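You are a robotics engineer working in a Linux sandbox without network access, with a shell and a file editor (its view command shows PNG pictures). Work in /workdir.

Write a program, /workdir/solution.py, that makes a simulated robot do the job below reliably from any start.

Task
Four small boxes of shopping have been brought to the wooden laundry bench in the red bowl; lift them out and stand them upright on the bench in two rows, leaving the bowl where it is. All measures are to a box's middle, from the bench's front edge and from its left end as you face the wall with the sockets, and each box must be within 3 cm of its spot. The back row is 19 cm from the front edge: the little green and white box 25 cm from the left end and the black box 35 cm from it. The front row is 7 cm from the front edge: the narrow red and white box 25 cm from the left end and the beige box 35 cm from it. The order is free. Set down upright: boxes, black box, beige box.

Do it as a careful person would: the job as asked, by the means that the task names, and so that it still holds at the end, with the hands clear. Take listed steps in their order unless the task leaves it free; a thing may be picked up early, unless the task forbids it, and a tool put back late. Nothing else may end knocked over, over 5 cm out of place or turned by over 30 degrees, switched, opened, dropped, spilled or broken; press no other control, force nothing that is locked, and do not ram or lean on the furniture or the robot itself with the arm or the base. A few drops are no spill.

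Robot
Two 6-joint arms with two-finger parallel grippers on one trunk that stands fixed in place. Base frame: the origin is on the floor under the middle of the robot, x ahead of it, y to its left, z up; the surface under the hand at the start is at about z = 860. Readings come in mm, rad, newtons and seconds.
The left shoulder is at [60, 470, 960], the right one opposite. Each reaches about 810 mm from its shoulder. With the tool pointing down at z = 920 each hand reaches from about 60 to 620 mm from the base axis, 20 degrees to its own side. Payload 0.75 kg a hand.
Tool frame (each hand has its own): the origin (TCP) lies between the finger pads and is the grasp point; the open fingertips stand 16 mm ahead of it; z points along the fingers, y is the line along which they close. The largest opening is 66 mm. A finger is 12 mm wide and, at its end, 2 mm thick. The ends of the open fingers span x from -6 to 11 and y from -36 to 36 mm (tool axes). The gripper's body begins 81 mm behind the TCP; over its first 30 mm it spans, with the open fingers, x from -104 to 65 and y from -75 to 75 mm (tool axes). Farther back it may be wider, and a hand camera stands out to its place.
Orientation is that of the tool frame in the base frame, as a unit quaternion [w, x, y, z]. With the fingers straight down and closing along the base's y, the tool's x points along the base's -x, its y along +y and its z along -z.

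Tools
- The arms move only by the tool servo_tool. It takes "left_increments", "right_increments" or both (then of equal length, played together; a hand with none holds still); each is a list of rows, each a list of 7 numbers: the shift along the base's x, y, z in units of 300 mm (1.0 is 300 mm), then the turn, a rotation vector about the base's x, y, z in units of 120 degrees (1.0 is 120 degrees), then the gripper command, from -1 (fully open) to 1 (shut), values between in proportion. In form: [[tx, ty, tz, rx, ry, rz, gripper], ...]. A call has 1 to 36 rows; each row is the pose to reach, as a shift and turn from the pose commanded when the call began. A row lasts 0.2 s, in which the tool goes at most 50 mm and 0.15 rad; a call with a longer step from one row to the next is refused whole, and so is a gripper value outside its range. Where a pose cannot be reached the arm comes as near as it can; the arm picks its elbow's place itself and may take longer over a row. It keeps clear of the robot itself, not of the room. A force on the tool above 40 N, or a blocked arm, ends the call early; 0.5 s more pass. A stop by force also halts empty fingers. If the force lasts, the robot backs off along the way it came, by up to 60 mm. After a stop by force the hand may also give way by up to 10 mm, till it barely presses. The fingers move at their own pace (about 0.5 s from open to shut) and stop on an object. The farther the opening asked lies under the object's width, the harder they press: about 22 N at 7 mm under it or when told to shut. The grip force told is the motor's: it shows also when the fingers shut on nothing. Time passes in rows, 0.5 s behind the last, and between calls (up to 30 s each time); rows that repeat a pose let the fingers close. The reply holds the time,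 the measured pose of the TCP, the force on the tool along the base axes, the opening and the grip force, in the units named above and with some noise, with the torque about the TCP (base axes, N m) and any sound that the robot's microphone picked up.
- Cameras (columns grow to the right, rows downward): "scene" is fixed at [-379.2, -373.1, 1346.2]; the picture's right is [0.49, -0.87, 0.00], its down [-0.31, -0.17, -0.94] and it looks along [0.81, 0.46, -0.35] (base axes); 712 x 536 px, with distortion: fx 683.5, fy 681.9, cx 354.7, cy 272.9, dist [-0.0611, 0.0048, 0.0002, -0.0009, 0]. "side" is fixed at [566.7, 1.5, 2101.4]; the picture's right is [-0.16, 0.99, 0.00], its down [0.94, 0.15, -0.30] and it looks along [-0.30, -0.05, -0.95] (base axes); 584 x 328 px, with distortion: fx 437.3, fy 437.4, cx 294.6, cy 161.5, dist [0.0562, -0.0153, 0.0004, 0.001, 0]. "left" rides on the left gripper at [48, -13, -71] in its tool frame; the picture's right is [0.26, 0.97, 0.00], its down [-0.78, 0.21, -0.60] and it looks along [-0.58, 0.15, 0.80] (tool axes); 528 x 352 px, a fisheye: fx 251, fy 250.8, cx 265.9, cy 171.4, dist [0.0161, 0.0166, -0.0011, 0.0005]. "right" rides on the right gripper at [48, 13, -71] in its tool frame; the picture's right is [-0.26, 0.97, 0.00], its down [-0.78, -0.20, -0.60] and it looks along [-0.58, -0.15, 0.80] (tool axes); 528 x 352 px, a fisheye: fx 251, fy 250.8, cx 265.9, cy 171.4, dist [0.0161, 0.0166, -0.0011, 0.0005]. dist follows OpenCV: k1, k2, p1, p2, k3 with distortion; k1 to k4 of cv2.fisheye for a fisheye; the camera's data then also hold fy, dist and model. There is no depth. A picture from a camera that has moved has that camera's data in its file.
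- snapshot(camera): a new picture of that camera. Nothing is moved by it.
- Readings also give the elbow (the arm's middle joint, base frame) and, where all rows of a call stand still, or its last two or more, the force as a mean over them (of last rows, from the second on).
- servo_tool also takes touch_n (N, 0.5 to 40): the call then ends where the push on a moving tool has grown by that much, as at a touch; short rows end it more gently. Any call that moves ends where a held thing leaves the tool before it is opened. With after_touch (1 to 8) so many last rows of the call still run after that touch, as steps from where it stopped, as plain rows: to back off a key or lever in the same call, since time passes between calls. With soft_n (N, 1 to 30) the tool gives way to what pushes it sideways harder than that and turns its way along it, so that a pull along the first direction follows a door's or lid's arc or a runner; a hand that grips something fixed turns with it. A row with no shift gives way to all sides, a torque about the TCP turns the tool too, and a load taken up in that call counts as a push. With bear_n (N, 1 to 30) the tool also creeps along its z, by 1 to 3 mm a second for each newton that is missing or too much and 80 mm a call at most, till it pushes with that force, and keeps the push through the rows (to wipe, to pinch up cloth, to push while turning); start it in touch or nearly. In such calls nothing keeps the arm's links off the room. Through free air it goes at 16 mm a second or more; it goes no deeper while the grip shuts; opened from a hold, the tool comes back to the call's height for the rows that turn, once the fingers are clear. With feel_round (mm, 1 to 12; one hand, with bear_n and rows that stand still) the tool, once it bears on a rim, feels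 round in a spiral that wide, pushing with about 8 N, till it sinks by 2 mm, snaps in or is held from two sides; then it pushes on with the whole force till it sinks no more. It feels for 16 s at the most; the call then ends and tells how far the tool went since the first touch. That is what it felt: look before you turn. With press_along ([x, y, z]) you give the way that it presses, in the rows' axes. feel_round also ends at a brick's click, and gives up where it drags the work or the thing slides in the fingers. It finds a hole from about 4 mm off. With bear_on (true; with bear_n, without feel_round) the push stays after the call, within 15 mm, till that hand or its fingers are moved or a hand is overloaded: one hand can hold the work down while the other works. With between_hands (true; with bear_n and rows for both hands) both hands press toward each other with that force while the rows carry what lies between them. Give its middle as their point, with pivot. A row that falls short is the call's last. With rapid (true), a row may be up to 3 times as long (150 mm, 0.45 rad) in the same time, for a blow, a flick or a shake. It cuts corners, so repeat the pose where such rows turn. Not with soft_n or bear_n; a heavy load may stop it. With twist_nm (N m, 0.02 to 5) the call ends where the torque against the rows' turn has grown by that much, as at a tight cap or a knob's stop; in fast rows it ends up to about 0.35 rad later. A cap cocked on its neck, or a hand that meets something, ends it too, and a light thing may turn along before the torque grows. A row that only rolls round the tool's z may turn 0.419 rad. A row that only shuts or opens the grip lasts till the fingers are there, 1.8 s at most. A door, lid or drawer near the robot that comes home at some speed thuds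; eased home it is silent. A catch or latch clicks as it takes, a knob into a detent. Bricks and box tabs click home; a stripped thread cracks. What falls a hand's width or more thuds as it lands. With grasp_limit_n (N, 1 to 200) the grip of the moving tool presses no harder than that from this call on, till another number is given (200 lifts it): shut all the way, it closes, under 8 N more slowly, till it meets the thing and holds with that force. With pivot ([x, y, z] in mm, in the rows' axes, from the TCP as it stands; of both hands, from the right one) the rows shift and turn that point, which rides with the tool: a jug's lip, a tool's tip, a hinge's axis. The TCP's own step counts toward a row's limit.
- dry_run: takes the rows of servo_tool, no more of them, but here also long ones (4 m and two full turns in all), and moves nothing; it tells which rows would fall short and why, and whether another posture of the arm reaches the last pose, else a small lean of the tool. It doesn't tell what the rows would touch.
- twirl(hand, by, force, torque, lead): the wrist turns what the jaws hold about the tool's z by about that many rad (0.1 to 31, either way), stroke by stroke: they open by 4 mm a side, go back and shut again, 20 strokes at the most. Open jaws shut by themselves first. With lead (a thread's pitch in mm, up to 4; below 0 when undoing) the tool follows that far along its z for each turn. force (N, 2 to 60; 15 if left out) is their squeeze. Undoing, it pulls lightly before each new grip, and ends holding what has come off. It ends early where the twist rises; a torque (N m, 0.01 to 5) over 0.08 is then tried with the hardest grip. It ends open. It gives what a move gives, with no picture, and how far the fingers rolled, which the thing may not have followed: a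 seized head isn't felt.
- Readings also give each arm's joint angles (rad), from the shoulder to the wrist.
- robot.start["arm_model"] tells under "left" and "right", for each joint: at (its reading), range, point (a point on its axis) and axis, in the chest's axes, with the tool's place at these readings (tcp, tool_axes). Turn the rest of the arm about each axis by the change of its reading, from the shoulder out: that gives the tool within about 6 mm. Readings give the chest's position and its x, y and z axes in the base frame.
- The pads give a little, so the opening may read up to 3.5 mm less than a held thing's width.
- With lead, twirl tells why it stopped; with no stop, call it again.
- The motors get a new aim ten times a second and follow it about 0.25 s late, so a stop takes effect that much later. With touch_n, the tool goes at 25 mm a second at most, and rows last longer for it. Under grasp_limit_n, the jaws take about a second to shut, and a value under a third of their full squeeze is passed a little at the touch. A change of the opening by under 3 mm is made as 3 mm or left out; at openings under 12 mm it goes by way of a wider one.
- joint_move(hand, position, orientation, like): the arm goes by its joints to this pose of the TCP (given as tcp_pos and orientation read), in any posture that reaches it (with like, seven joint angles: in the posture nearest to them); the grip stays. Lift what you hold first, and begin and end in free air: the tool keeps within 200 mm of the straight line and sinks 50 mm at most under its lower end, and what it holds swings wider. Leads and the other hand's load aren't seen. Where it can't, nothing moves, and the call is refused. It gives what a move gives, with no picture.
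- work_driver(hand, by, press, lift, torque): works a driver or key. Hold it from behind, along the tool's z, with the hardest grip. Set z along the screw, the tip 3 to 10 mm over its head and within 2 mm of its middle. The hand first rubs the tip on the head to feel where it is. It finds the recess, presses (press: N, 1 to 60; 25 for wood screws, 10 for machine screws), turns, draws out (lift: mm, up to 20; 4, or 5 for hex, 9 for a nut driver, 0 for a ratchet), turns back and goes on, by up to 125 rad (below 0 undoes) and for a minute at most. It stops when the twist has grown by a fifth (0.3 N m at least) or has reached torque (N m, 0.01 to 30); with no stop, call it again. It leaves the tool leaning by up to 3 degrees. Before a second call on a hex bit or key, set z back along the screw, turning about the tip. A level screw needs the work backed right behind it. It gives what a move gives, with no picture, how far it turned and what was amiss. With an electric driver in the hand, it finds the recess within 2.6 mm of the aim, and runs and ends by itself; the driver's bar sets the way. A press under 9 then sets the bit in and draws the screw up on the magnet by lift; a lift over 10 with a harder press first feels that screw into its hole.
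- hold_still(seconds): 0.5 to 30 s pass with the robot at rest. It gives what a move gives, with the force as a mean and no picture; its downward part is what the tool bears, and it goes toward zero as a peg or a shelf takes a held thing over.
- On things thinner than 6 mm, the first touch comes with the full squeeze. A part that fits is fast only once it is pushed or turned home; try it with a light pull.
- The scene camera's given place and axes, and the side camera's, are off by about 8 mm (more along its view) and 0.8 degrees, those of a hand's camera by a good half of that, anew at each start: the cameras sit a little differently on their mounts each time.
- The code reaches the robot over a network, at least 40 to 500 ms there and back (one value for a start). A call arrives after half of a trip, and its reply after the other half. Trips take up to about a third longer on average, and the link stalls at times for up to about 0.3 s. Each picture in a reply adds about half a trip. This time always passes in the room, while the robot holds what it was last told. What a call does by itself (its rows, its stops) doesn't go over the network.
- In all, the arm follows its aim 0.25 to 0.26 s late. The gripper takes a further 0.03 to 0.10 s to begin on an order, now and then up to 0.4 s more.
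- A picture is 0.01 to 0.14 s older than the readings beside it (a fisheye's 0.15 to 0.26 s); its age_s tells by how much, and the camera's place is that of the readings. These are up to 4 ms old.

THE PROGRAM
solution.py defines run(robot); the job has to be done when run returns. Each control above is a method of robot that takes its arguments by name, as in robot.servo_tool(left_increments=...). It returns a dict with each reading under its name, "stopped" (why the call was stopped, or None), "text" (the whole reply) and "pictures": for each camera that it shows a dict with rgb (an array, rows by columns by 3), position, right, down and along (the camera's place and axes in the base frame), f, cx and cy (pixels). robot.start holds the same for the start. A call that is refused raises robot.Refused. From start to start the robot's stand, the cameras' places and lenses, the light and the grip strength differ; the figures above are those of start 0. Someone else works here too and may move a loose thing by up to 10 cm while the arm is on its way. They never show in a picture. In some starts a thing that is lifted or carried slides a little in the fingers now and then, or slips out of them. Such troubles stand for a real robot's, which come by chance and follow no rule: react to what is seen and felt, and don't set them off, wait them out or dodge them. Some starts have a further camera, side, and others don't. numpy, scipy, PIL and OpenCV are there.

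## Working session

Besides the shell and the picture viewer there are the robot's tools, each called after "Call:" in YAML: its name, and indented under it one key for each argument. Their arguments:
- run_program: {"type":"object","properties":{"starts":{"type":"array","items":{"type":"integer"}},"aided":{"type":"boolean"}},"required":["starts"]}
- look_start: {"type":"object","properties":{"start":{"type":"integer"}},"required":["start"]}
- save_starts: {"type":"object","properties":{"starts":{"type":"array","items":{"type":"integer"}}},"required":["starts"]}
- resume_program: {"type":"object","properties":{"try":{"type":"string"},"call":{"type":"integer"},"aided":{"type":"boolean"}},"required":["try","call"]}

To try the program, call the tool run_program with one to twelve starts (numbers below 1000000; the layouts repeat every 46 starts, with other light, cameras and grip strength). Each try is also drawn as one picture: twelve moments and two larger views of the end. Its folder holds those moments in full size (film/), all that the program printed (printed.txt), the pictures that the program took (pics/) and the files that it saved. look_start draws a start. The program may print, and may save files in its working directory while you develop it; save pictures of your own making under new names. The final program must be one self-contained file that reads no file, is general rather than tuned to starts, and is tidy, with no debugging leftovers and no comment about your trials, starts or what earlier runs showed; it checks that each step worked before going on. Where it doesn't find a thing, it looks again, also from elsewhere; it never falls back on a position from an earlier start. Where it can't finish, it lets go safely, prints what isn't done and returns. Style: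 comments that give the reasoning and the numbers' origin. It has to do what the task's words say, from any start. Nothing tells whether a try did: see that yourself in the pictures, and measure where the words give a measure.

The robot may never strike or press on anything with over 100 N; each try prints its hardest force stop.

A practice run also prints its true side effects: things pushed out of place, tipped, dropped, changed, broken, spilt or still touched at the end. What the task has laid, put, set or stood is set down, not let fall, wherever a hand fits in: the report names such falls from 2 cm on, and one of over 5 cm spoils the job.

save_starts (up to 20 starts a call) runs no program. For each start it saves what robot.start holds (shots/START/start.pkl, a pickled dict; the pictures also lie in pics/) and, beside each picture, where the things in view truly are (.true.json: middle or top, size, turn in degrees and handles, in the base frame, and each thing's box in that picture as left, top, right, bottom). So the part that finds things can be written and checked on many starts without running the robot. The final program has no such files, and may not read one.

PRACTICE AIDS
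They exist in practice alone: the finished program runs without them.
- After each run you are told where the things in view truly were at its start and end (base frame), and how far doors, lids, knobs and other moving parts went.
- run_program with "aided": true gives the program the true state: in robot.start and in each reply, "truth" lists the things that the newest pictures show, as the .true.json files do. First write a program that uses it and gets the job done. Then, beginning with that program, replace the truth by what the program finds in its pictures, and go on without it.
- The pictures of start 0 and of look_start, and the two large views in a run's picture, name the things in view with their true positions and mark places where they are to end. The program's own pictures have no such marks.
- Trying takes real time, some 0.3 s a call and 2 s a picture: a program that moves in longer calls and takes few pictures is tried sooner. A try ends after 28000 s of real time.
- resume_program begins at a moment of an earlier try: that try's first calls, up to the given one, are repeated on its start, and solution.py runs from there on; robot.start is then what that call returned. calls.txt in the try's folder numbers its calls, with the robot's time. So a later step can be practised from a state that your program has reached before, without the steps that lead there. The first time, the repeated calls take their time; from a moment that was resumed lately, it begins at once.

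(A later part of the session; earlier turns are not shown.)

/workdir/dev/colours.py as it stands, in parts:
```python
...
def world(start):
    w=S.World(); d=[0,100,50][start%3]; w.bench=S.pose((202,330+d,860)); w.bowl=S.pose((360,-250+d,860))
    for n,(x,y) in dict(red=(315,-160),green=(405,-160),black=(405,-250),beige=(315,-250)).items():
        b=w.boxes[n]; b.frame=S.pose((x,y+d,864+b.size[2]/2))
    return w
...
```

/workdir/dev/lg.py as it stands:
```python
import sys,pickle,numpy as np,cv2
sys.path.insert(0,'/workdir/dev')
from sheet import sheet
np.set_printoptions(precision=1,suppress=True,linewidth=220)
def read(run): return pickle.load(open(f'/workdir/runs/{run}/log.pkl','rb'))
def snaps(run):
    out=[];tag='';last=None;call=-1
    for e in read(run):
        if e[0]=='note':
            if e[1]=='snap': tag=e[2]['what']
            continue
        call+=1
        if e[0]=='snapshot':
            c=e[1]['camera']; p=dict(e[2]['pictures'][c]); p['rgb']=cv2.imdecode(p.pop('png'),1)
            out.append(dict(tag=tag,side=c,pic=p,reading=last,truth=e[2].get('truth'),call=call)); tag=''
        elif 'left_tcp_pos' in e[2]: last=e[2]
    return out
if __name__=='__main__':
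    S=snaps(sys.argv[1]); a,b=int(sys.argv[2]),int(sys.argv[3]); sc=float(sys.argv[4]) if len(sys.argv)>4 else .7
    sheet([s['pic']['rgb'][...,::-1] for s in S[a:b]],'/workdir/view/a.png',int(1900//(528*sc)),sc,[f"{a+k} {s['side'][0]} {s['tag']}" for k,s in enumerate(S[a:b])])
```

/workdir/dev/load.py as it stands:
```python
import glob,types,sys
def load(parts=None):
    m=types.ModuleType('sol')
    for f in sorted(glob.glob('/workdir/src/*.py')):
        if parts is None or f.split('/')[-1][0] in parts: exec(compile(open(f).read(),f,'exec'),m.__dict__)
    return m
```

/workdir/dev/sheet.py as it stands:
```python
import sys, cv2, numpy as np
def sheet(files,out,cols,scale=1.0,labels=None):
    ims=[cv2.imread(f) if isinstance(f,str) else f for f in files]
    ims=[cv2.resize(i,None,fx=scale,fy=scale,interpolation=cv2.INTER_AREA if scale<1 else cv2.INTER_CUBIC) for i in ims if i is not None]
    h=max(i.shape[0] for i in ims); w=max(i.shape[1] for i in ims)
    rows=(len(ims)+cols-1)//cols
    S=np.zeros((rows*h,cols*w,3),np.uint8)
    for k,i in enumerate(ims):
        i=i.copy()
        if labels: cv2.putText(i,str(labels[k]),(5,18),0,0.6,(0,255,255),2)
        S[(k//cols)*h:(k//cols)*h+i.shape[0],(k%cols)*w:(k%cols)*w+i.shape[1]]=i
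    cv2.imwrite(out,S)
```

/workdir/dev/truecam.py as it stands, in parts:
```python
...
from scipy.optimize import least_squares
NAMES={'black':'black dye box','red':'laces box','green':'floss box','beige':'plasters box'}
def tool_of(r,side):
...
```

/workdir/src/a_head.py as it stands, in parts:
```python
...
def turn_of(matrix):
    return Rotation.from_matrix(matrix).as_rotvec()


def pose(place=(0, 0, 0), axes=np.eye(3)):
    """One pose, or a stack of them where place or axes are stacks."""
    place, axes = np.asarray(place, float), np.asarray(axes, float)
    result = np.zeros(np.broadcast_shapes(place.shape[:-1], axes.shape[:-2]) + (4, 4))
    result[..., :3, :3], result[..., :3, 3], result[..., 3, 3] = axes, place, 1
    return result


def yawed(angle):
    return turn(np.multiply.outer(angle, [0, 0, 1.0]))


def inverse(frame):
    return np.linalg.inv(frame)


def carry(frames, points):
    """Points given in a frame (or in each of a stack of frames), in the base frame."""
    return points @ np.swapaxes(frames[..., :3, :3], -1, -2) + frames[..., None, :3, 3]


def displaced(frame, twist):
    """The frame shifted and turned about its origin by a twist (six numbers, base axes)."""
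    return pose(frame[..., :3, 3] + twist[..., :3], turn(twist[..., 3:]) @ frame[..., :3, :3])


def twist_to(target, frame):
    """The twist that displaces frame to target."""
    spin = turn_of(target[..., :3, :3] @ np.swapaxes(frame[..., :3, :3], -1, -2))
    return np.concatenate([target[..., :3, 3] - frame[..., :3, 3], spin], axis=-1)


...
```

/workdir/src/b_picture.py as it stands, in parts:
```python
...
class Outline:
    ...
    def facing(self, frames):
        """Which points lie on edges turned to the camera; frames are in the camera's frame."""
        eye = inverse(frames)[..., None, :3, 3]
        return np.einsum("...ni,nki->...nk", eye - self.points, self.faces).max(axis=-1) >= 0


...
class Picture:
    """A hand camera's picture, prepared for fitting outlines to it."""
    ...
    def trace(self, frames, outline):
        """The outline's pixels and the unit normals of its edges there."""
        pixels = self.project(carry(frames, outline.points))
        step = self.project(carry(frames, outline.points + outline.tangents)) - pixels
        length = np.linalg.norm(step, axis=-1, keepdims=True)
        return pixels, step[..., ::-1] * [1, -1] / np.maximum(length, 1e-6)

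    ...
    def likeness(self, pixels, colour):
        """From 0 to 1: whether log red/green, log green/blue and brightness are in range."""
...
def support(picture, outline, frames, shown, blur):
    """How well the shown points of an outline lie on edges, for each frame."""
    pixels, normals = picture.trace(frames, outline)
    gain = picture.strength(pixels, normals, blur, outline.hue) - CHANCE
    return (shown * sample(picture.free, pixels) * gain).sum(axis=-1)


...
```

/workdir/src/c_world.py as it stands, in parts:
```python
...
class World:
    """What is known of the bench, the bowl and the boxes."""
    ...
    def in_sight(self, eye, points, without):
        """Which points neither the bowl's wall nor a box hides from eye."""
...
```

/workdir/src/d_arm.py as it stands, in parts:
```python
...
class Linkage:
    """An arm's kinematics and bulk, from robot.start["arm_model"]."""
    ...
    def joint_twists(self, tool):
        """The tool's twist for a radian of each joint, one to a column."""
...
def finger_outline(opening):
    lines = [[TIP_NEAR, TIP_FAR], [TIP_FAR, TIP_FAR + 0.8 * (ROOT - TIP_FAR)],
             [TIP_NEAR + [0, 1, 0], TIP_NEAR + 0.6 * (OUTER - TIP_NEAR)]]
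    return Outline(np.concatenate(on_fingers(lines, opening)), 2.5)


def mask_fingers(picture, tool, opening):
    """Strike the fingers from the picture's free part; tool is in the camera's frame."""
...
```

```bash
cd /workdir; cat > src/f_belief.py <<'EOF'


# ---------------------------------------------------------------- knowing where things are

# The spreads of an arm's errors.  Its pose is reckoned from the motors, so the true one
# differs by an offset in each joint (largest at the wrist), by the place of the arm's
# foot, by the seat of the hand, and by a part that changes with posture and load.
ARM_SPREAD = np.r_[np.radians([0.7, 1.5, 2, 3, 3, 3]), [3.5] * 3, [2] * 3, [0.018] * 3,
                   [1.5] * 3, [0.011] * 3]
PASSING = slice(15, 21)
PLANAR = np.eye(6)[[0, 1, 5]]        # the twists of a thing that stays on its support


class Hand:
    """Where an arm's tool and camera truly are, given where they are read."""

    def __init__(self, side, start):
        self.side, self.linkage = side, Linkage(side, start)
        self.errors = np.zeros(len(ARM_SPREAD))
        self.looked_from = read_tool(start, side)
        picture = Picture(start["pictures"][side])
        self.read_mount = inverse(self.looked_from) @ picture.read_pose
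        # The camera sits some millimetres off its given place; its view of the fingers tells how.
        fingers = finger_outline(start[side + "_width"])
        fit = Fit(picture, fingers, True, lambda shift: inverse(self.read_mount) @ pose(4 * shift), 3)
        self.mount = inverse(fit.frame) if fit.quality > 0.5 else self.read_mount

    def error_twists(self, read):
        """The tool's twist for a unit of each error, one to a column."""
        in_hand = np.kron(np.eye(2), read[:3, :3])
        return np.hstack([self.linkage.joint_twists(read), np.eye(6, 3), in_hand, in_hand])

    def true(self, read):
        return displaced(read, self.error_twists(read) @ self.errors)

    def read(self, true):
        """The reading at which the tool is truly at the given pose."""
        read = true
        for _ in range(2):
            read = displaced(true, -self.error_twists(read) @ self.errors)
        return read


def read_tool(reading, side):
    w, x, y, z = reading[side + "_orientation"]
    return pose(reading[side + "_tcp_pos"], Rotation.from_quat([x, y, z, w]).as_matrix())


class View:
    """A picture, with the hand that took it."""

    def __init__(self, hand, data, opening):
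        self.hand, self.picture = hand, Picture(data)
        self.read = self.picture.read_pose @ inverse(hand.read_mount)
        mask_fingers(self.picture, inverse(hand.mount), opening)

    def camera(self):
        return self.hand.true(self.read) @ self.hand.mount

    def outline(self, world, thing, frames):
        """The thing's outline, and which points of it show when it is at each frame."""
        camera = self.camera()
        outline = thing.outline(carry(inverse(frames), camera[None, :3, 3]).reshape(-1, 3).mean(0))
        shown = outline.facing(inverse(camera) @ frames)
        return outline, shown & world.in_sight(camera[:3, 3], carry(frames, outline.points), thing)


class Belief:
    """A Kalman filter over the arms' errors and the place and yaw of each thing."""

    def __init__(self, world, hands):
        self.world, self.hands = world, hands
        ends = np.cumsum([0] + [len(ARM_SPREAD)] * len(hands) + [3] * len(world.things))
        self.slots = {owner: np.arange(a, b)
                      for owner, a, b in zip([*hands, *world.things], ends, ends[1:])}
        self.cover = np.eye(ends[-1])
        for hand in hands:
            # The errors turn the tool by degrees, yet shift it by only some 5 mm.
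            cover, shift = np.diag(ARM_SPREAD ** 2), hand.error_twists(hand.looked_from)[:3]
            gain = cover @ shift.T @ inverse(shift @ cover @ shift.T + 7 ** 2 * np.eye(3))
            self.cover[np.ix_(self.slots[hand], self.slots[hand])] = cover - gain @ shift @ cover

    def unsure(self, thing, spread):
        """The covariance once the thing's place is known only to this many mm."""
        cover, slot = self.cover.copy(), self.slots[thing]
        cover[slot] = cover[:, slot] = 0
        cover[slot, slot] = np.square([spread, spread, spread / 50])
        return cover

    def put(self, thing, frame, spread):
        thing.frame, self.cover = frame, self.unsure(thing, spread)

    def age(self, view):
        """The passing part of an arm's error is forgotten over a move of some 150 mm."""
        hand, slot = view.hand, self.slots[view.hand][PASSING]
        way = np.linalg.norm(twist_to(view.read, hand.looked_from) * [1, 1, 1, 200, 200, 200])
        kept = np.exp(-(way + 10) / 150)
        hand.errors[PASSING] *= kept
        self.cover[slot] *= kept
        self.cover[:, slot] *= kept
        self.cover[slot, slot] += (1 - kept ** 2) * ARM_SPREAD[PASSING] ** 2
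        hand.looked_from = view.read

    def take_in(self, view, wanted=()):
        """Learn from a view, looking also for the wanted things; returns the things it shows."""
        self.age(view)
        seen = []
        for thing in self.world.things:
            sighting = None
            if thing.frame is not None:
                sighting = Sighting(self, view, thing, thing.frame, self.cover)
            if thing in wanted or (sighting and sighting.amiss() and thing is not self.world.bench):
                sighting = self.search(view, thing, sighting)
            if sighting and sighting.good():
                self.adopt(sighting)
                seen.append(thing)
        return seen

    def search(self, view, thing, best):
        """The best sighting of the thing anywhere, unless the given one is about as good."""
        guesses, to_camera = thing.guesses(self.world), inverse(view.camera())
        guesses = guesses[thing.likeness(view.picture, to_camera @ guesses) > 0.6]
        if not len(guesses):
            return best
        merit = []
        for some in np.array_split(guesses, len(guesses) // 1000 + 1):
            outline, shown = view.outline(self.world, thing, some)
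            merit += list(support(view.picture, outline, to_camera @ some, shown, 4))
        guesses = guesses[np.argsort(merit)[::-1]]
        to_beat = 1.15 * best.merit() + 2 if best and best.good() else 0
        for _ in range(4):
            if not len(guesses):
                break
            sighting = Sighting(self, view, thing, guesses[0], self.unsure(thing, 7))
            if sighting.sure() and sighting.merit() > to_beat:
                best, to_beat = sighting, sighting.merit()
            twists = twist_to(guesses, guesses[0])
            guesses = guesses[np.linalg.norm(twists * [1, 1, 1, 30, 30, 30], axis=1) > 18]
        return best

    def adopt(self, sighting):
        sighting.thing.frame = sighting.guess
        change = sighting.ways @ sighting.fit.deviations
        self.cover = sighting.cover - sighting.ways @ (np.eye(6) - sighting.fit.cover) @ sighting.ways.T
        for hand in self.hands:
            hand.errors += change[self.slots[hand]]
        for thing in self.world.things:
            if thing.frame is not None:
                thing.frame = displaced(thing.frame, change[self.slots[thing]] @ PLANAR)


class Sighting:
    """A thing's outline fitted to a view, starting from a guess at its frame."""

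    def __init__(self, belief, view, thing, guess, cover):
        self.thing, self.guess, self.cover = thing, guess, cover
        hand, own, its = view.hand, belief.slots[view.hand], belief.slots[thing]
        twists = hand.error_twists(view.read)
        # How each unknown moves the thing in the camera's eye; from that, the six
        # independent ways in which the belief may be off and have it show here.
        effect = np.zeros((6, len(cover)))
        effect[:, own], effect[:, its] = -twists, PLANAR.T
        effect[:3, own] -= np.cross(twists[3:].T, guess[:3, 3] - view.read[:3, 3]).T
        self.ways = cover @ effect.T @ inverse(np.linalg.cholesky(effect @ cover @ effect.T)).T

        def frames_at(deviations):
            change = deviations @ self.ways.T
            tools = displaced(view.read, (hand.errors + change[..., own]) @ twists.T)
            return inverse(tools @ hand.mount) @ displaced(guess, change[..., its] @ PLANAR)

        self.fit = Fit(view.picture, *view.outline(belief.world, thing, guess), frames_at, 6)
        self.likeness = thing.likeness(view.picture, self.fit.frame)

    def merit(self):
        return (self.fit.quality - CHANCE) * self.fit.points

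    def good(self):
        """Enough to confirm a thing where it is expected."""
        return (self.fit.points >= 12 and self.fit.quality > 0.4
                and np.linalg.norm(self.fit.deviations) < 5.5)

    def sure(self):
        """Enough to find a thing where it was not expected."""
        return self.good() and self.fit.points >= 24 and self.fit.quality > 0.5 and self.likeness > 0.7

    def amiss(self):
        """The thing ought to show plainly, and does not."""
        return self.fit.points >= 24 and not self.sure()
EOF
cat > dev/replay0.py <<'EOF'
import sys,time
sys.path.insert(0,'/workdir/dev')
from load import *
from lg import *
S=load('abcdef')
NAMES={'black':'black dye box','red':'laces box','green':'floss box','beige':'plasters box'}
def start_of(run):
    st=dict(read(run)[0][2]); st['pictures']={c:{**p,'rgb':cv2.imdecode(p['png'],1)} for c,p in st['pictures'].items()}; return st
name=sys.argv[1]; stop=int(sys.argv[2]); st=start_of(name)
w=S.World(); H={h:S.Hand(h,st) for h in('left','right')}; B=S.Belief(w,list(H.values()))
box={b.name:b for b in w.boxes}
truth={}
oi=S.Sighting.__init__
rec=[]
def ni(s,*a):
    oi(s,*a); rec.append(s)
S.Sighting.__init__=ni
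ims=[]
for k,s in enumerate(snaps(name)[:stop]):
    for t in s['truth']: truth[t['name']]=t
    tag=s['tag'].split(' ')
    if tag[0] in('gripped','lifted','over','down'): box[tag[1]].frame=None; continue
    if tag[0]=='after':
        t=truth[NAMES[tag[1]]]; B.put(box[tag[1]],S.pose(np.add(t['centre'],[4,-3,0]),S.yawed(np.radians(t['yaw']+93))),6)
    v=S.View(H[s['side']],s['pic'],s['reading'][s['side']+'_width']); t0=time.time(); rec.clear()
    wanted=[w.bench] if w.bench.frame is None else [t for t in w.things if t.frame is None] if tag[0]=='bowl' else []
    seen=B.take_in(v,wanted)
    print(k,s['side'][0],s['tag'],'%.1fs'%(time.time()-t0),' | '.join(f"{x.thing.name} {x.fit.points} q{x.fit.quality:.2f} l{x.likeness:.1f} d{np.linalg.norm(x.fit.deviations):.1f}" for x in rec if x.fit.points>5))
    out=''
    for b in seen:
        if b.name in NAMES: out+=f" {b.name} {b.frame[:2,3]-truth[NAMES[b.name]]['centre'][:2]}"
        else: out+=f" {b.name} {b.frame[:2,3]}"
    print('      ',out)
    im=(255*(s['pic']['rgb'][...,::-1]/255.)**.7*(0.6+0.4*v.picture.free[...,None])).astype(np.uint8).copy()
    for t in w.things:
        if t.frame is None: continue
        o,sh=v.outline(w,t,t.frame)
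        for x in v.picture.trace(S.inverse(v.camera())@t.frame,o)[0][sh]: cv2.circle(im,(int(x[0]*16),int(x[1]*16)),18,(0,255,0) if t in seen else (255,0,255),-1,cv2.LINE_AA,4)
    ims.append((im,k))
sheet([i for i,k in ims[:16]],'view/a.png',4,.9,[k for i,k in ims])
EOF
python3 dev/replay0.py 005_start3 41
```

```text
0 l bench 0.4s bench 74 q0.59 l1.0 d0.6 | bench 76 q0.57 l1.0 d0.5 | bench 73 q0.59 l1.0 d1.1 | bench 32 q0.71 l1.0 d0.0
        bench [189.  311.4]
1 l bench 0.0s bench 48 q0.56 l1.0 d1.3
        bench [187.  312.7]
2 l bench 0.0s bench 26 q0.63 l1.0 d1.1
        bench [185.1 316.1]
3 l bench 0.0s bench 7 q0.67 l1.0 d1.3
       
4 r bowl 3.6s bowl 48 q0.72 l1.0 d0.4 | bowl 48 q0.73 l1.0 d1.1 | bowl 49 q0.72 l1.0 d1.7 | bowl 49 q0.72 l1.0 d1.1 | black 93 q0.61 l1.0 d0.6 | black 93 q0.62 l1.0 d2.3 | black 93 q0.40 l0.3 d0.8 | black 93 q0.38 l0.4 d3.3 | red 93 q0.58 l1.0 d0.9 | red 93 q0.58 l1.0 d0.9 | red 91 q0.44 l0.9 d0.6 | red 91 q0.44 l0.9 d0.6 | green 63 q0.64 l1.0 d0.6 | green 63 q0.52 l0.6 d0.9 | green 63 q0.41 l0.8 d1.4 | green 63 q0.51 l1.0 d2.7 | beige 84 q0.76 l1.0 d0.5 | beige 84 q0.61 l0.7 d0.7 | beige 84 q0.75 l1.0 d2.0 | beige 66 q0.37 l0.6 d0.3
        bowl [ 371.  -250.2] black [7.4 1.1] red [ 6.6 -0.1] green [ 6.9 -0.1] beige [ 8.3 -0.3]
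5 r bowl 0.2s bowl 49 q0.72 l1.0 d1.0 | black 72 q0.69 l1.0 d0.5 | red 61 q0.74 l1.0 d1.0 | green 63 q0.70 l1.0 d0.5 | beige 28 q0.89 l1.0 d0.3
        bowl [ 368.7 -250.2] black [7.2 0.7] red [ 7.3 -0.5] green [ 6.7 -0.6] beige [ 8.1 -0.2]
6 r bowl 0.2s bowl 35 q0.68 l1.0 d0.9 | bench 48 q0.57 l1.0 d1.1 | black 93 q0.67 l1.0 d0.8 | red 66 q0.66 l1.0 d1.2 | green 47 q0.81 l1.0 d0.2 | beige 84 q0.60 l1.0 d0.7
        bowl [ 367.6 -249.8] bench [186.5 317. ] black [7.2 2.1] red [ 6.  -1.5] green [4.9 0.3] beige [ 8.3 -0.9]
7 r hover black 2.4s bowl 18 q0.56 l1.0 d0.3 | black 66 q0.60 l1.0 d1.4 | red 34 q0.65 l0.0 d0.3 | red 23 q0.65 l1.0 d0.2 | red 23 q0.65 l1.0 d0.2 | red 20 q0.69 l1.0 d0.3 | red 20 q0.69 l1.0 d0.3 | green 22 q0.87 l1.0 d0.3 | beige 50 q0.80 l1.0 d0.5
        bowl [ 366.6 -249.7] black [6.2 2. ] red [ 5.3 -1.1] green [4.2 0.3] beige [ 7.2 -0.6]
8 r near black 0.2s bowl 14 q0.50 l1.0 d0.5 | black 62 q0.71 l1.0 d1.4 | red 16 q0.66 l0.0 d0.2 | green 18 q0.86 l1.0 d0.3 | beige 45 q0.80 l1.0 d0.4
        bowl [ 366.9 -249.5] black [6.4 2.1] red [ 5.4 -0.9] green [4.4 0.5] beige [ 7.2 -0.5]
9 r around black 0.2s bowl 13 q0.72 l1.0 d0.7 | black 58 q0.78 l1.0 d1.1 | red 12 q0.69 l0.0 d0.3 | beige 23 q0.78 l0.3 d0.9
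        bowl [ 366.9 -249.5] black [6.4 2.1] red [ 5.3 -0.9] beige [ 6.9 -0.6]
14 r after black 0.2s bench 52 q0.61 l1.0 d1.8 | black 69 q0.86 l1.0 d2.3
        bench [191.6 322. ] black [2.7 1. ]
15 l hover black 0.2s bowl 53 q0.53 l1.0 d1.8 | bench 27 q0.13 l1.0 d1.9 | black 69 q0.84 l1.0 d2.7
        bowl [ 364.5 -250.8] black [-0.6 -0.7]
16 l near black 0.2s bowl 52 q0.56 l1.0 d0.6 | bench 26 q0.23 l1.0 d1.7 | black 69 q0.84 l1.0 d0.5
        bowl [ 364.6 -250.8] black [-0.7 -0.6]
17 l around black 1.0s bowl 51 q0.10 l1.0 d0.5 | bowl 14 q0.60 l1.0 d1.0 | bowl 14 q0.56 l1.0 d0.4 | bowl 14 q0.62 l1.0 d0.4 | bowl 17 q0.29 l1.0 d0.5 | bench 7 q0.59 l1.0 d0.1 | black 58 q0.79 l1.0 d1.7
        black [-0.6 -0.9]
22 l after black 0.2s bowl 46 q0.60 l1.0 d0.6 | bench 13 q0.42 l1.0 d0.1 | black 69 q0.83 l1.0 d1.0
        bowl [ 364.8 -251.2] bench [192.6 325.2] black [ 0.4 -0.2]
23 r hover red 0.2s bowl 14 q0.47 l1.0 d0.5 | bench 38 q0.49 l1.0 d0.3 | red 58 q0.81 l1.0 d1.4 | green 63 q0.68 l0.8 d0.7 | beige 6 q0.93 l0.0 d0.2
        bowl [ 364.7 -251. ] bench [192.6 324.8] red [ 3.6 -2. ] green [ 3.  -1.5]
24 r near red 0.4s bowl 10 q0.42 l1.0 d0.2 | red 57 q0.79 l1.0 d0.7 | green 63 q0.68 l0.5 d0.7 | green 63 q0.70 l0.5 d1.1 | green 63 q0.32 l0.3 d1.2
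        red [ 3.6 -1.8] green [ 3.2 -1.5]
25 r around red 0.4s bowl 9 q0.80 l1.0 d0.3 | red 49 q0.79 l1.0 d0.5 | green 46 q0.70 l0.5 d0.3 | green 54 q0.66 l0.5 d1.1
        red [ 3.6 -1.8] green [ 3.1 -1.5]
30 r after red 1.3s bench 41 q0.57 l1.0 d1.0 | black 25 q0.83 l0.7 d0.5 | black 74 q0.45 l0.5 d0.8 | black 75 q0.34 l0.5 d1.8 | black 53 q0.54 l0.5 d0.7 | black 67 q0.48 l0.8 d0.8 | red 69 q0.80 l1.0 d1.1
        bench [193.3 325.6] black [ 1.3 -1.1] red [ 0.1 -0.3]
31 r hover green 0.2s bowl 9 q0.77 l1.0 d0.7 | green 63 q0.81 l1.0 d0.6 | beige 9 q0.69 l0.0 d0.6
        green [ 3.1 -1.6]
32 r near green 0.6s bowl 8 q0.79 l1.0 d0.1 | green 63 q0.75 l0.7 d0.5 | green 63 q0.78 l0.7 d0.5 | green 45 q0.40 l0.3 d0.3 | green 13 q0.51 l0.0 d2.5 | green 27 q0.58 l0.2 d3.1
        green [ 3.1 -1.5]
33 r around green 0.5s green 58 q0.82 l0.5 d1.0 | green 52 q0.61 l0.6 d2.0 | green 42 q0.27 l0.8 d0.4 | green 58 q0.82 l0.5 d2.8 | green 35 q0.42 l0.6 d1.2
        green [ 3.1 -1.5]
38 r after green 1.5s bench 27 q0.69 l1.0 d0.8 | black 58 q0.65 l0.0 d0.9 | black 72 q0.20 l0.9 d0.4 | black 28 q0.48 l0.3 d0.7 | black 73 q0.20 l0.9 d0.4 | black 28 q0.36 l0.6 d0.5 | red 16 q0.90 l0.0 d0.3 | green 63 q0.74 l1.0 d0.8
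        bench [193.4 325.2] black [ 2.3 -1.4] red [ 0.4 -0.7] green [ 1.5 -1.1]
39 l hover green 0.3s bench 26 q0.65 l1.0 d1.6 | black 93 q0.72 l1.0 d0.8 | red 34 q0.70 l1.0 d0.8 | green 46 q0.59 l1.0 d0.4
        bench [193.6 327. ] black [ 2.2 -1. ] red [ 0.1 -0.6] green [ 1.1 -0.7]
40 l near green 0.6s black 91 q0.68 l1.0 d0.6 | red 28 q0.74 l0.7 d0.3 | red 28 q0.72 l0.7 d0.3 | red 28 q0.72 l0.7 d0.3 | red 32 q0.28 l0.7 d0.5 | red 32 q0.28 l0.7 d0.5 | green 46 q0.59 l0.8 d0.4
        black [ 2.1 -1. ] red [ 0.2 -0.6] green [ 1.  -0.7]
```

View /workdir/view/a.png

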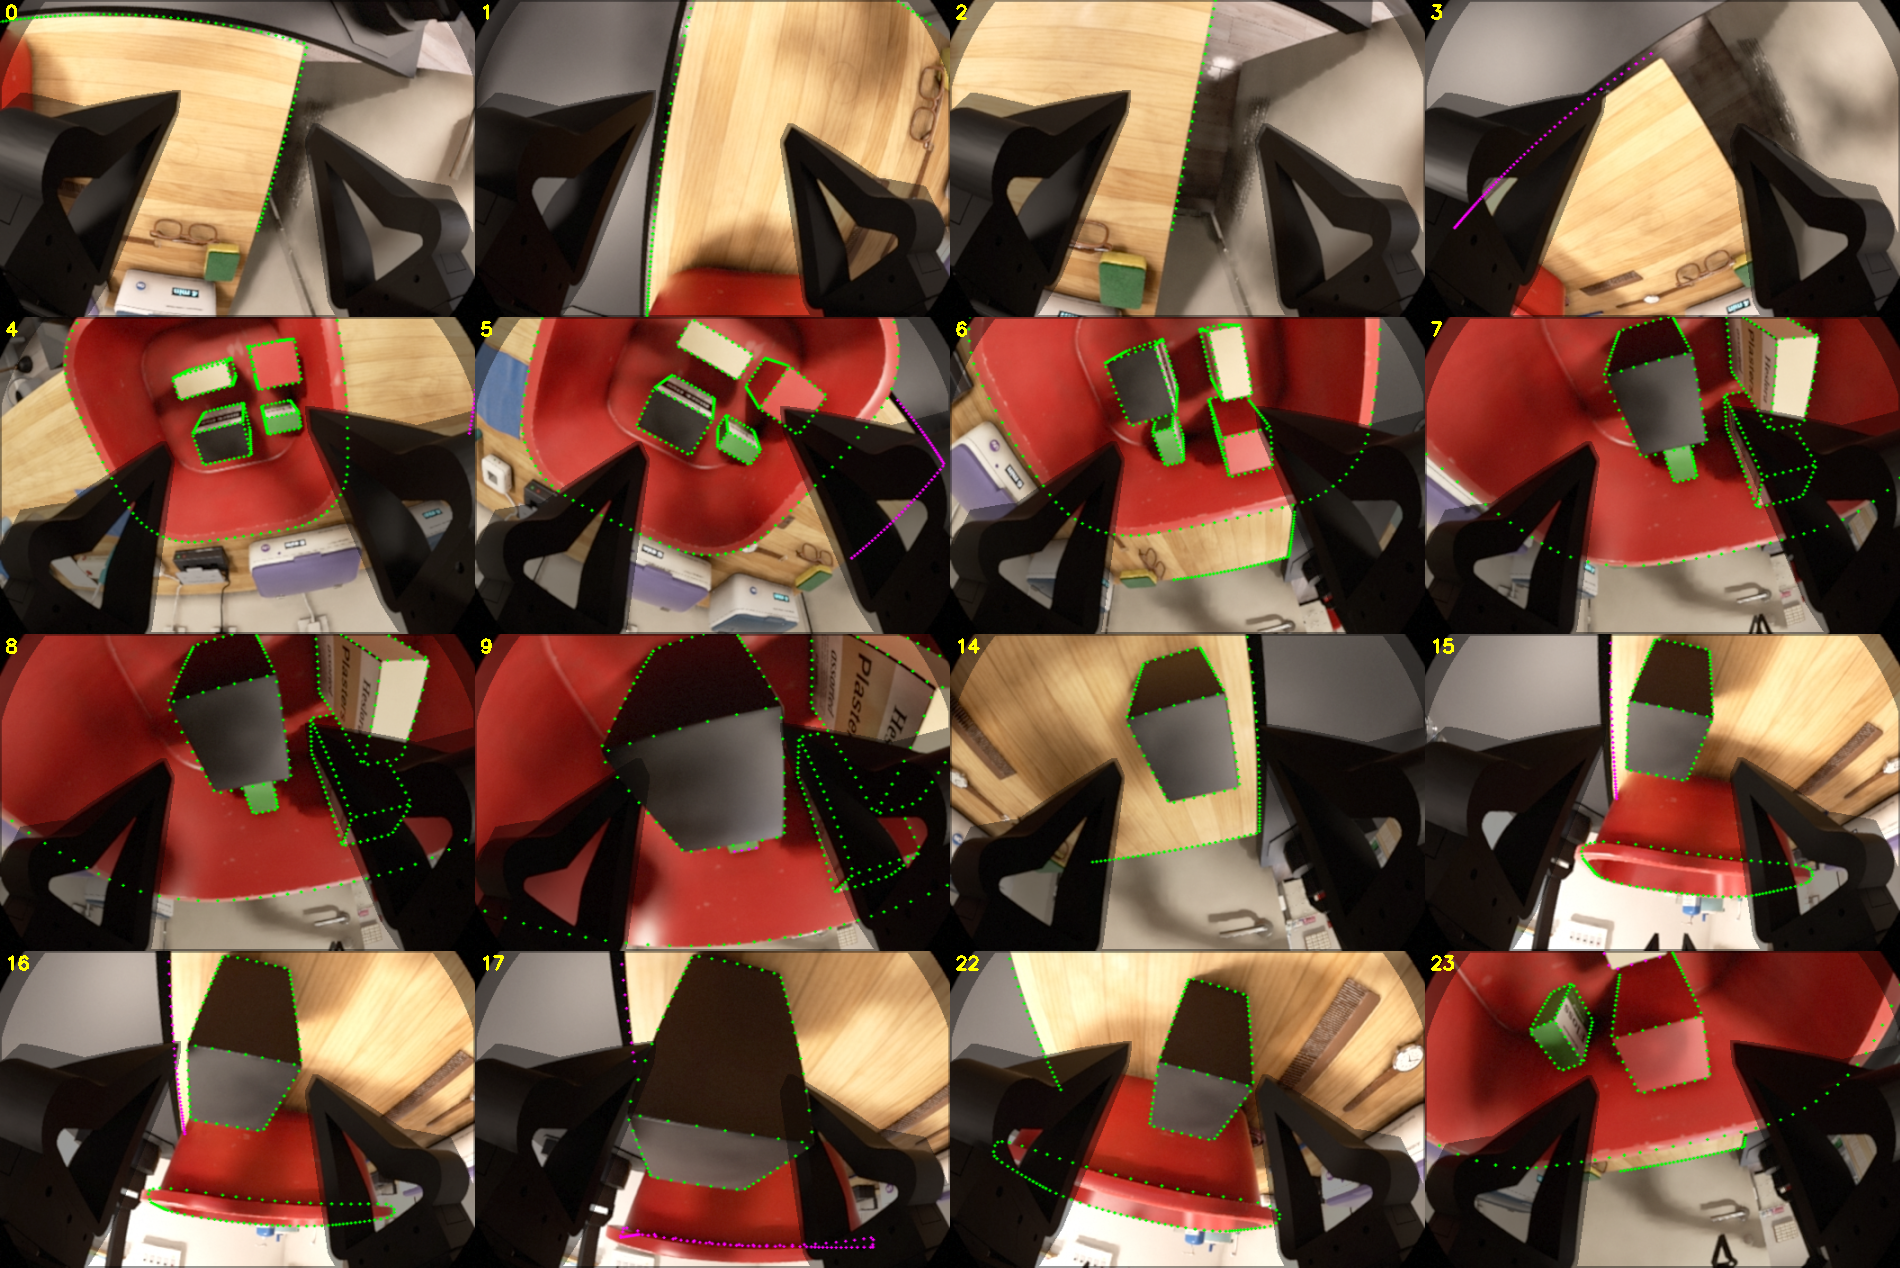

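```bash
cd /workdir; cat dev/benchfit.py; python3 dev/replay0.py 005_start2 65 | grep -A1 -E "bench [0-9]+ q0.[4-9]" | grep -E "^ +.*bench" | sed -e 's/.*bench \(\[[^]]*\]\).*/\1/' | tr '\n' ' '; echo; python3 dev/replay0.py 005_start1 54 | grep -E "^ +.*bench" | sed -e 's/.*bench \(\[[^]]*\]\).*/\1/' | tr '\n' ' '; python3 -c "
import json
for t in json.load(open('shots/3/pics/000_side.true.json')) if 0 else []: print(t)"; ls shots/3/pics; cat shots/3/pics/*scene.true.json | head -c 2500
```

```text
import sys,pickle
sys.path.insert(0,'/workdir/dev')
from load import *
from lg import *
S=load('abde')
from scipy.optimize import least_squares
class L: project=S.Picture.project
for name,d in(('005_start1',100),('005_start2',50),('005_start3',0)):
    D=[o for o in pickle.load(open(f'dev/true_{name}.pkl','rb')) if o['tag']!='bench']
    # Schur complement on shared parameters
    A=np.zeros((4,4));b=np.zeros(4)
    for o in D:
        l=L(); l.focal,l.centre,l.bend=o['lens']; P,E,tgt,n,q=o['meas']
        def f(v):
            Q=P.copy(); Q[E<4,0]+=v[6]; Q[(E>=4)&(E<100),1]+=v[7]
            r=(E>=100)&(E<200); rel=Q[r,:2]-[360,-250+d]; out=rel-np.clip(rel,-S.BOWL_CORE,S.BOWL_CORE); out/=np.linalg.norm(out,axis=1,keepdims=True)
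            Q[r,:2]+=v[8]*out; Q[r,2]+=v[9]
            return ((l.project(S.carry(S.inverse(o['cam']@S.nudged(v[:6])),Q))-tgt)*n).sum(1)*q
        r0=f(np.zeros(10)); J=np.array([(f(e*1e-4)-r0)/1e-4 for e in np.eye(10)]).T
        w=1/np.sqrt(1+(r0/1.5)**2); J*=w[:,None]; r0=r0*w
        H=J.T@J; g=J.T@r0; K=H[6:,:6]@np.linalg.inv(H[:6,:6]+1e-4*np.eye(6)); A+=H[6:,6:]-K@H[:6,6:]; b+=g[6:]-K@g[:6]
    print(name,-np.linalg.solve(A,b))
[180.9 343.2] [180.8 344.4] [175.5 350.1] [176.5 350.4] [176.1 349.3] [185.9 363.3] [186.7 364. ] [187.1 364.3] [187.6 364.8] [189.3 366.3] [189.5 367. ] [191.1 369.8] [191.2 369.7] [191.3 369.7] [192.  369.5] [192.1 370.2] [192.1 370.5] [192.2 370.7] [192.4 370.8] [192.9 370.6] [193.  371.4] 
[200.4 430.6] [200.  431.3] [199.7 432. ] [200.  432.2] [200.1 432.1] [199.1 429.4] [200.  432.6] [201.5 434.7] [199.7 434.5] [200.1 433.6] [200.5 433.6] [201.2 433.9] [202.1 434.2] [201.8 433. ] 000_left.json
000_left.png
000_left.true.json
000_right.json
000_right.png
000_right.true.json
000_scene.json
000_scene.png
000_scene.true.json
000_side.json
000_side.png
000_side.true.json
{"time_s": 0.0, "things": [{"name": "laces box", "centre": [315.0, -160.0, 924.0], "size": [50.0, 50.0, 120.0], "yaw": -90.0, "tilt": 0, "foot_top_z": [864.0, 984.0], "box": [402, 155, 454, 213]}, {"name": "laundry bench", "top": [441.0, -570.0, 860.0], "size": [1740.0, 440.0], "yaw": -90.0}, {"name": "floss box", "centre": [405.0, -160.0, 899.0], "size": [50.0, 25.0, 70.0], "yaw": -90.0, "tilt": 0, "foot_top_z": [864.0, 934.0], "box": [381, 121, 418, 159]}, {"name": "black dye box", "centre": [405.0, -250.0, 914.0], "size": [70.0, 50.0, 100.0], "yaw": -90.0, "tilt": 0, "foot_top_z": [864.0, 964.0], "box": [420, 78, 477, 145]}, {"name": "plasters box", "centre": [315.0, -250.0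, 914.0], "size": [70.0, 30.0, 100.0], "yaw": -90.0, "tilt": 0, "foot_top_z": [864.0, 964.0], "box": [447, 139, 507, 187]}, {"name": "washing up bowl", "centre": [360.0, -250.0, 935.0], "size": [360.0, 320.0, 150.0], "yaw": 0.0, "tilt": 0, "foot_top_z": [860.0, 1010.0], "box": [340, -8, 609, 260]}, {"name": "comb", "centre": [520.0, -30.0, 862.0], "size": [175.0, 40.0, 4.0], "yaw": -90.0, "tilt": 0, "foot_top_z": [860.0, 864.0], "box": [248, 90, 346, 147]}, {"name": "folded glasses", "centre": [570.0, 190.0, 881.0], "size": [138.0, 50.0, 41.0], "yaw": -90.0, "tilt": 0, "foot_top_z": [860.0, 901.0], "box": [128, 128, 204, 178]}, {"name": "toothbrush", "centre": [620.0, -243.0, 869.0], "size": [11.0, 18.0, 185.0], "yaw": 180.0, "tilt": 90, "foot_top_z": [860.0, 878.0], "box": [334, -8, 431, 43]}, {"name": "wristwatch", "centre": [620.0, 20.0, 865.0], "size": [235.0, 40.0, 10.0], "yaw": -90.0, "tilt": 1, "foot_top_z": [859.0, 871.0], "box": [182, 52, 309, 118]}, {"name": "laundry bench left top drawer", "centre": [399.0, 25.0, 659.0], "handles": [[198.0, 25.0, 749.0]], "moves": "slides", "axis": [-1.0, 0.0, 0.0], "now": 0.0, "shut_open": [0.0, 390.0], "box": [323, 289, 385, 321]}, {"name": "ultrasonic cleaner start button", "centre": [712.0, 100.0, 915.0], "handles": [[710.0, 100.0, 915.0]], "moves": "slides", "axis": [1.0, 0.0, 0.0], "now": -0.0, "shut_open": [0.0, 3.0], "box": [165, 38, 179, 49]}]}
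```

```bash
cd /workdir; cat >> dev/replay0.py <<'EOF'
for h in H.values():
    sl=B.slots[h]; k=np.where(S.ARM_SPREAD<.5,57.3,1); print(h.side,h.errors*k,'\n   sd',np.sqrt(np.diag(B.cover))[sl]*k)
print('bench sd',np.sqrt(np.diag(B.cover))[B.slots[w.bench]], np.degrees(S.turn_of(w.bench.frame[:3,:3])))
EOF
python3 dev/replay0.py 005_start2 65 | cut -c1-200 | sed -e 's/| [a-z]* [0-9]* q[0-9.]* l[0-9.]* d[0-9.]* | [a-z]* [0-9]* q[0-9.]* l[0-9.]* d[0-9.]* |.*/.../' | awk 'NR<=30 || NR>=76'; python3 dev/replay0.py 005_start2 4 | tail -5
```

```text
0 l bench 0.3s bench 52 q0.64 l1.0 d1.5 ...
        bench [180.9 343.2]
1 l bench 0.1s bench 57 q0.65 l1.0 d1.4
        bench [180.8 344.4]
2 l bench 0.1s bench 25 q0.59 l1.0 d2.1
        bench [175.5 350.1]
3 l bench 0.0s bench 11 q0.65 l1.0 d2.2
       
4 r bowl 3.7s bowl 47 q0.68 l1.0 d1.0 ...
        bowl [ 376.2 -205. ] black [13.4 -2. ] red [ 8.7 -7.7] green [ 9.8 -4.5] beige [14.1 -6.3]
5 r bowl 0.2s bowl 50 q0.68 l1.0 d0.8 ...
        bowl [ 374.6 -204.1] bench [176.5 350.4] black [13.1 -1. ] red [ 8.4 -7.7] green [ 8.2 -3. ] beige [13.9 -6.3]
6 r bowl 0.2s bowl 34 q0.61 l1.0 d1.3 ...
        bowl [ 373.4 -203.4] bench [176.1 349.3] black [12.5  0.1] red [ 8.4 -7.2] green [ 7.4 -2.3] beige [13.8 -5.8]
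7 r hover black 0.2s bowl 17 q0.35 l1.0 d0.7 ...
        black [11.8  0.4] red [ 8.  -6.3] green [ 7.2 -1.7] beige [13.  -5.2]
8 r near black 0.2s bowl 14 q0.52 l1.0 d0.6 ...
        bowl [ 372.7 -202.5] black [12.2  0.7] red [ 8.2 -6.1] green [ 7.5 -1.4] beige [13.1 -5.1]
9 r around black 0.2s bowl 13 q0.71 l1.0 d1.3 ...
        bowl [ 372.7 -202.4] black [12.1  0.6] beige [12.9 -5.2]
14 r after black 0.2s bench 52 q0.30 l1.0 d1.8 | black 61 q0.83 l1.0 d2.4
        black [ 9.5 -0.3]
15 l hover black 0.2s bowl 55 q0.55 l1.0 d1.9 ...
        bowl [ 369.6 -202.3] bench [185.9 363.3] black [ 3.1 -1.9]
16 l near black 0.2s bowl 53 q0.52 l1.0 d0.6 | bench 23 q0.64 l1.0 d0.5 | black 69 q0.83 l1.0 d0.8
        bowl [ 369.6 -202.1] bench [186.7 364. ] black [ 2.8 -2. ]
17 l around black 1.5s bowl 28 q0.24 l1.0 d1.4 ...
        bowl [ 473.4 -531.8] black [ 2.9 -2.1]
22 l after black 6.2s bowl 78 q0.35 l1.0 d1.5 ...
        bench [187.1 364.3] black [ 5.1 -0.4] beige [ 58.8 300.2]
   sd [0.3 0.4 0.5 0.2 0.4 1.  2.5 2.3 2.5 0.7 0.6 1.6 0.2 0.2 1.  1.2 1.  1.  0.3 0.4 0.3]
right [ 0.  -1.   0.9  2.4 -2.7  0.8  2.4 -8.9 -2.2  0.4  0.7  0.   0.2  0.2  0.1  0.   1.2 -0.4  0.2  0.2 -0.1] 
   sd [0.3 0.3 0.5 0.3 0.4 1.  2.6 2.1 2.4 1.  1.2 1.5 0.3 0.3 1.  0.9 0.9 0.8 0.3 0.3 0.4]
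bench sd [2.3 2.1 0. ] [0.  0.  1.7]
left [-0.  -0.3  0.1 -0.1 -0.9 -3.7  1.  -1.6 -0.3  0.8  0.2  0.3 -0.1  0.7 -0.4 -0.  -0.1  0.   0.   0.   0.1] 
   sd [0.6 1.  1.4 1.1 1.2 1.8 3.2 3.3 3.4 1.9 1.8 2.  0.8 0.7 1.  1.5 1.5 1.5 0.6 0.6 0.6]
right [0. 0. 0. 0. 0. 0. 0. 0. 0. 0. 0. 0. 0. 0. 0. 0. 0. 0. 0. 0. 0.] 
   sd [0.7 1.1 1.4 2.  2.1 3.  3.4 3.4 3.4 2.  2.  2.  1.  1.  1.  1.5 1.5 1.5 0.6 0.6 0.6]
bench sd [4.8 5.6 0. ] [0. 0. 4.]
```

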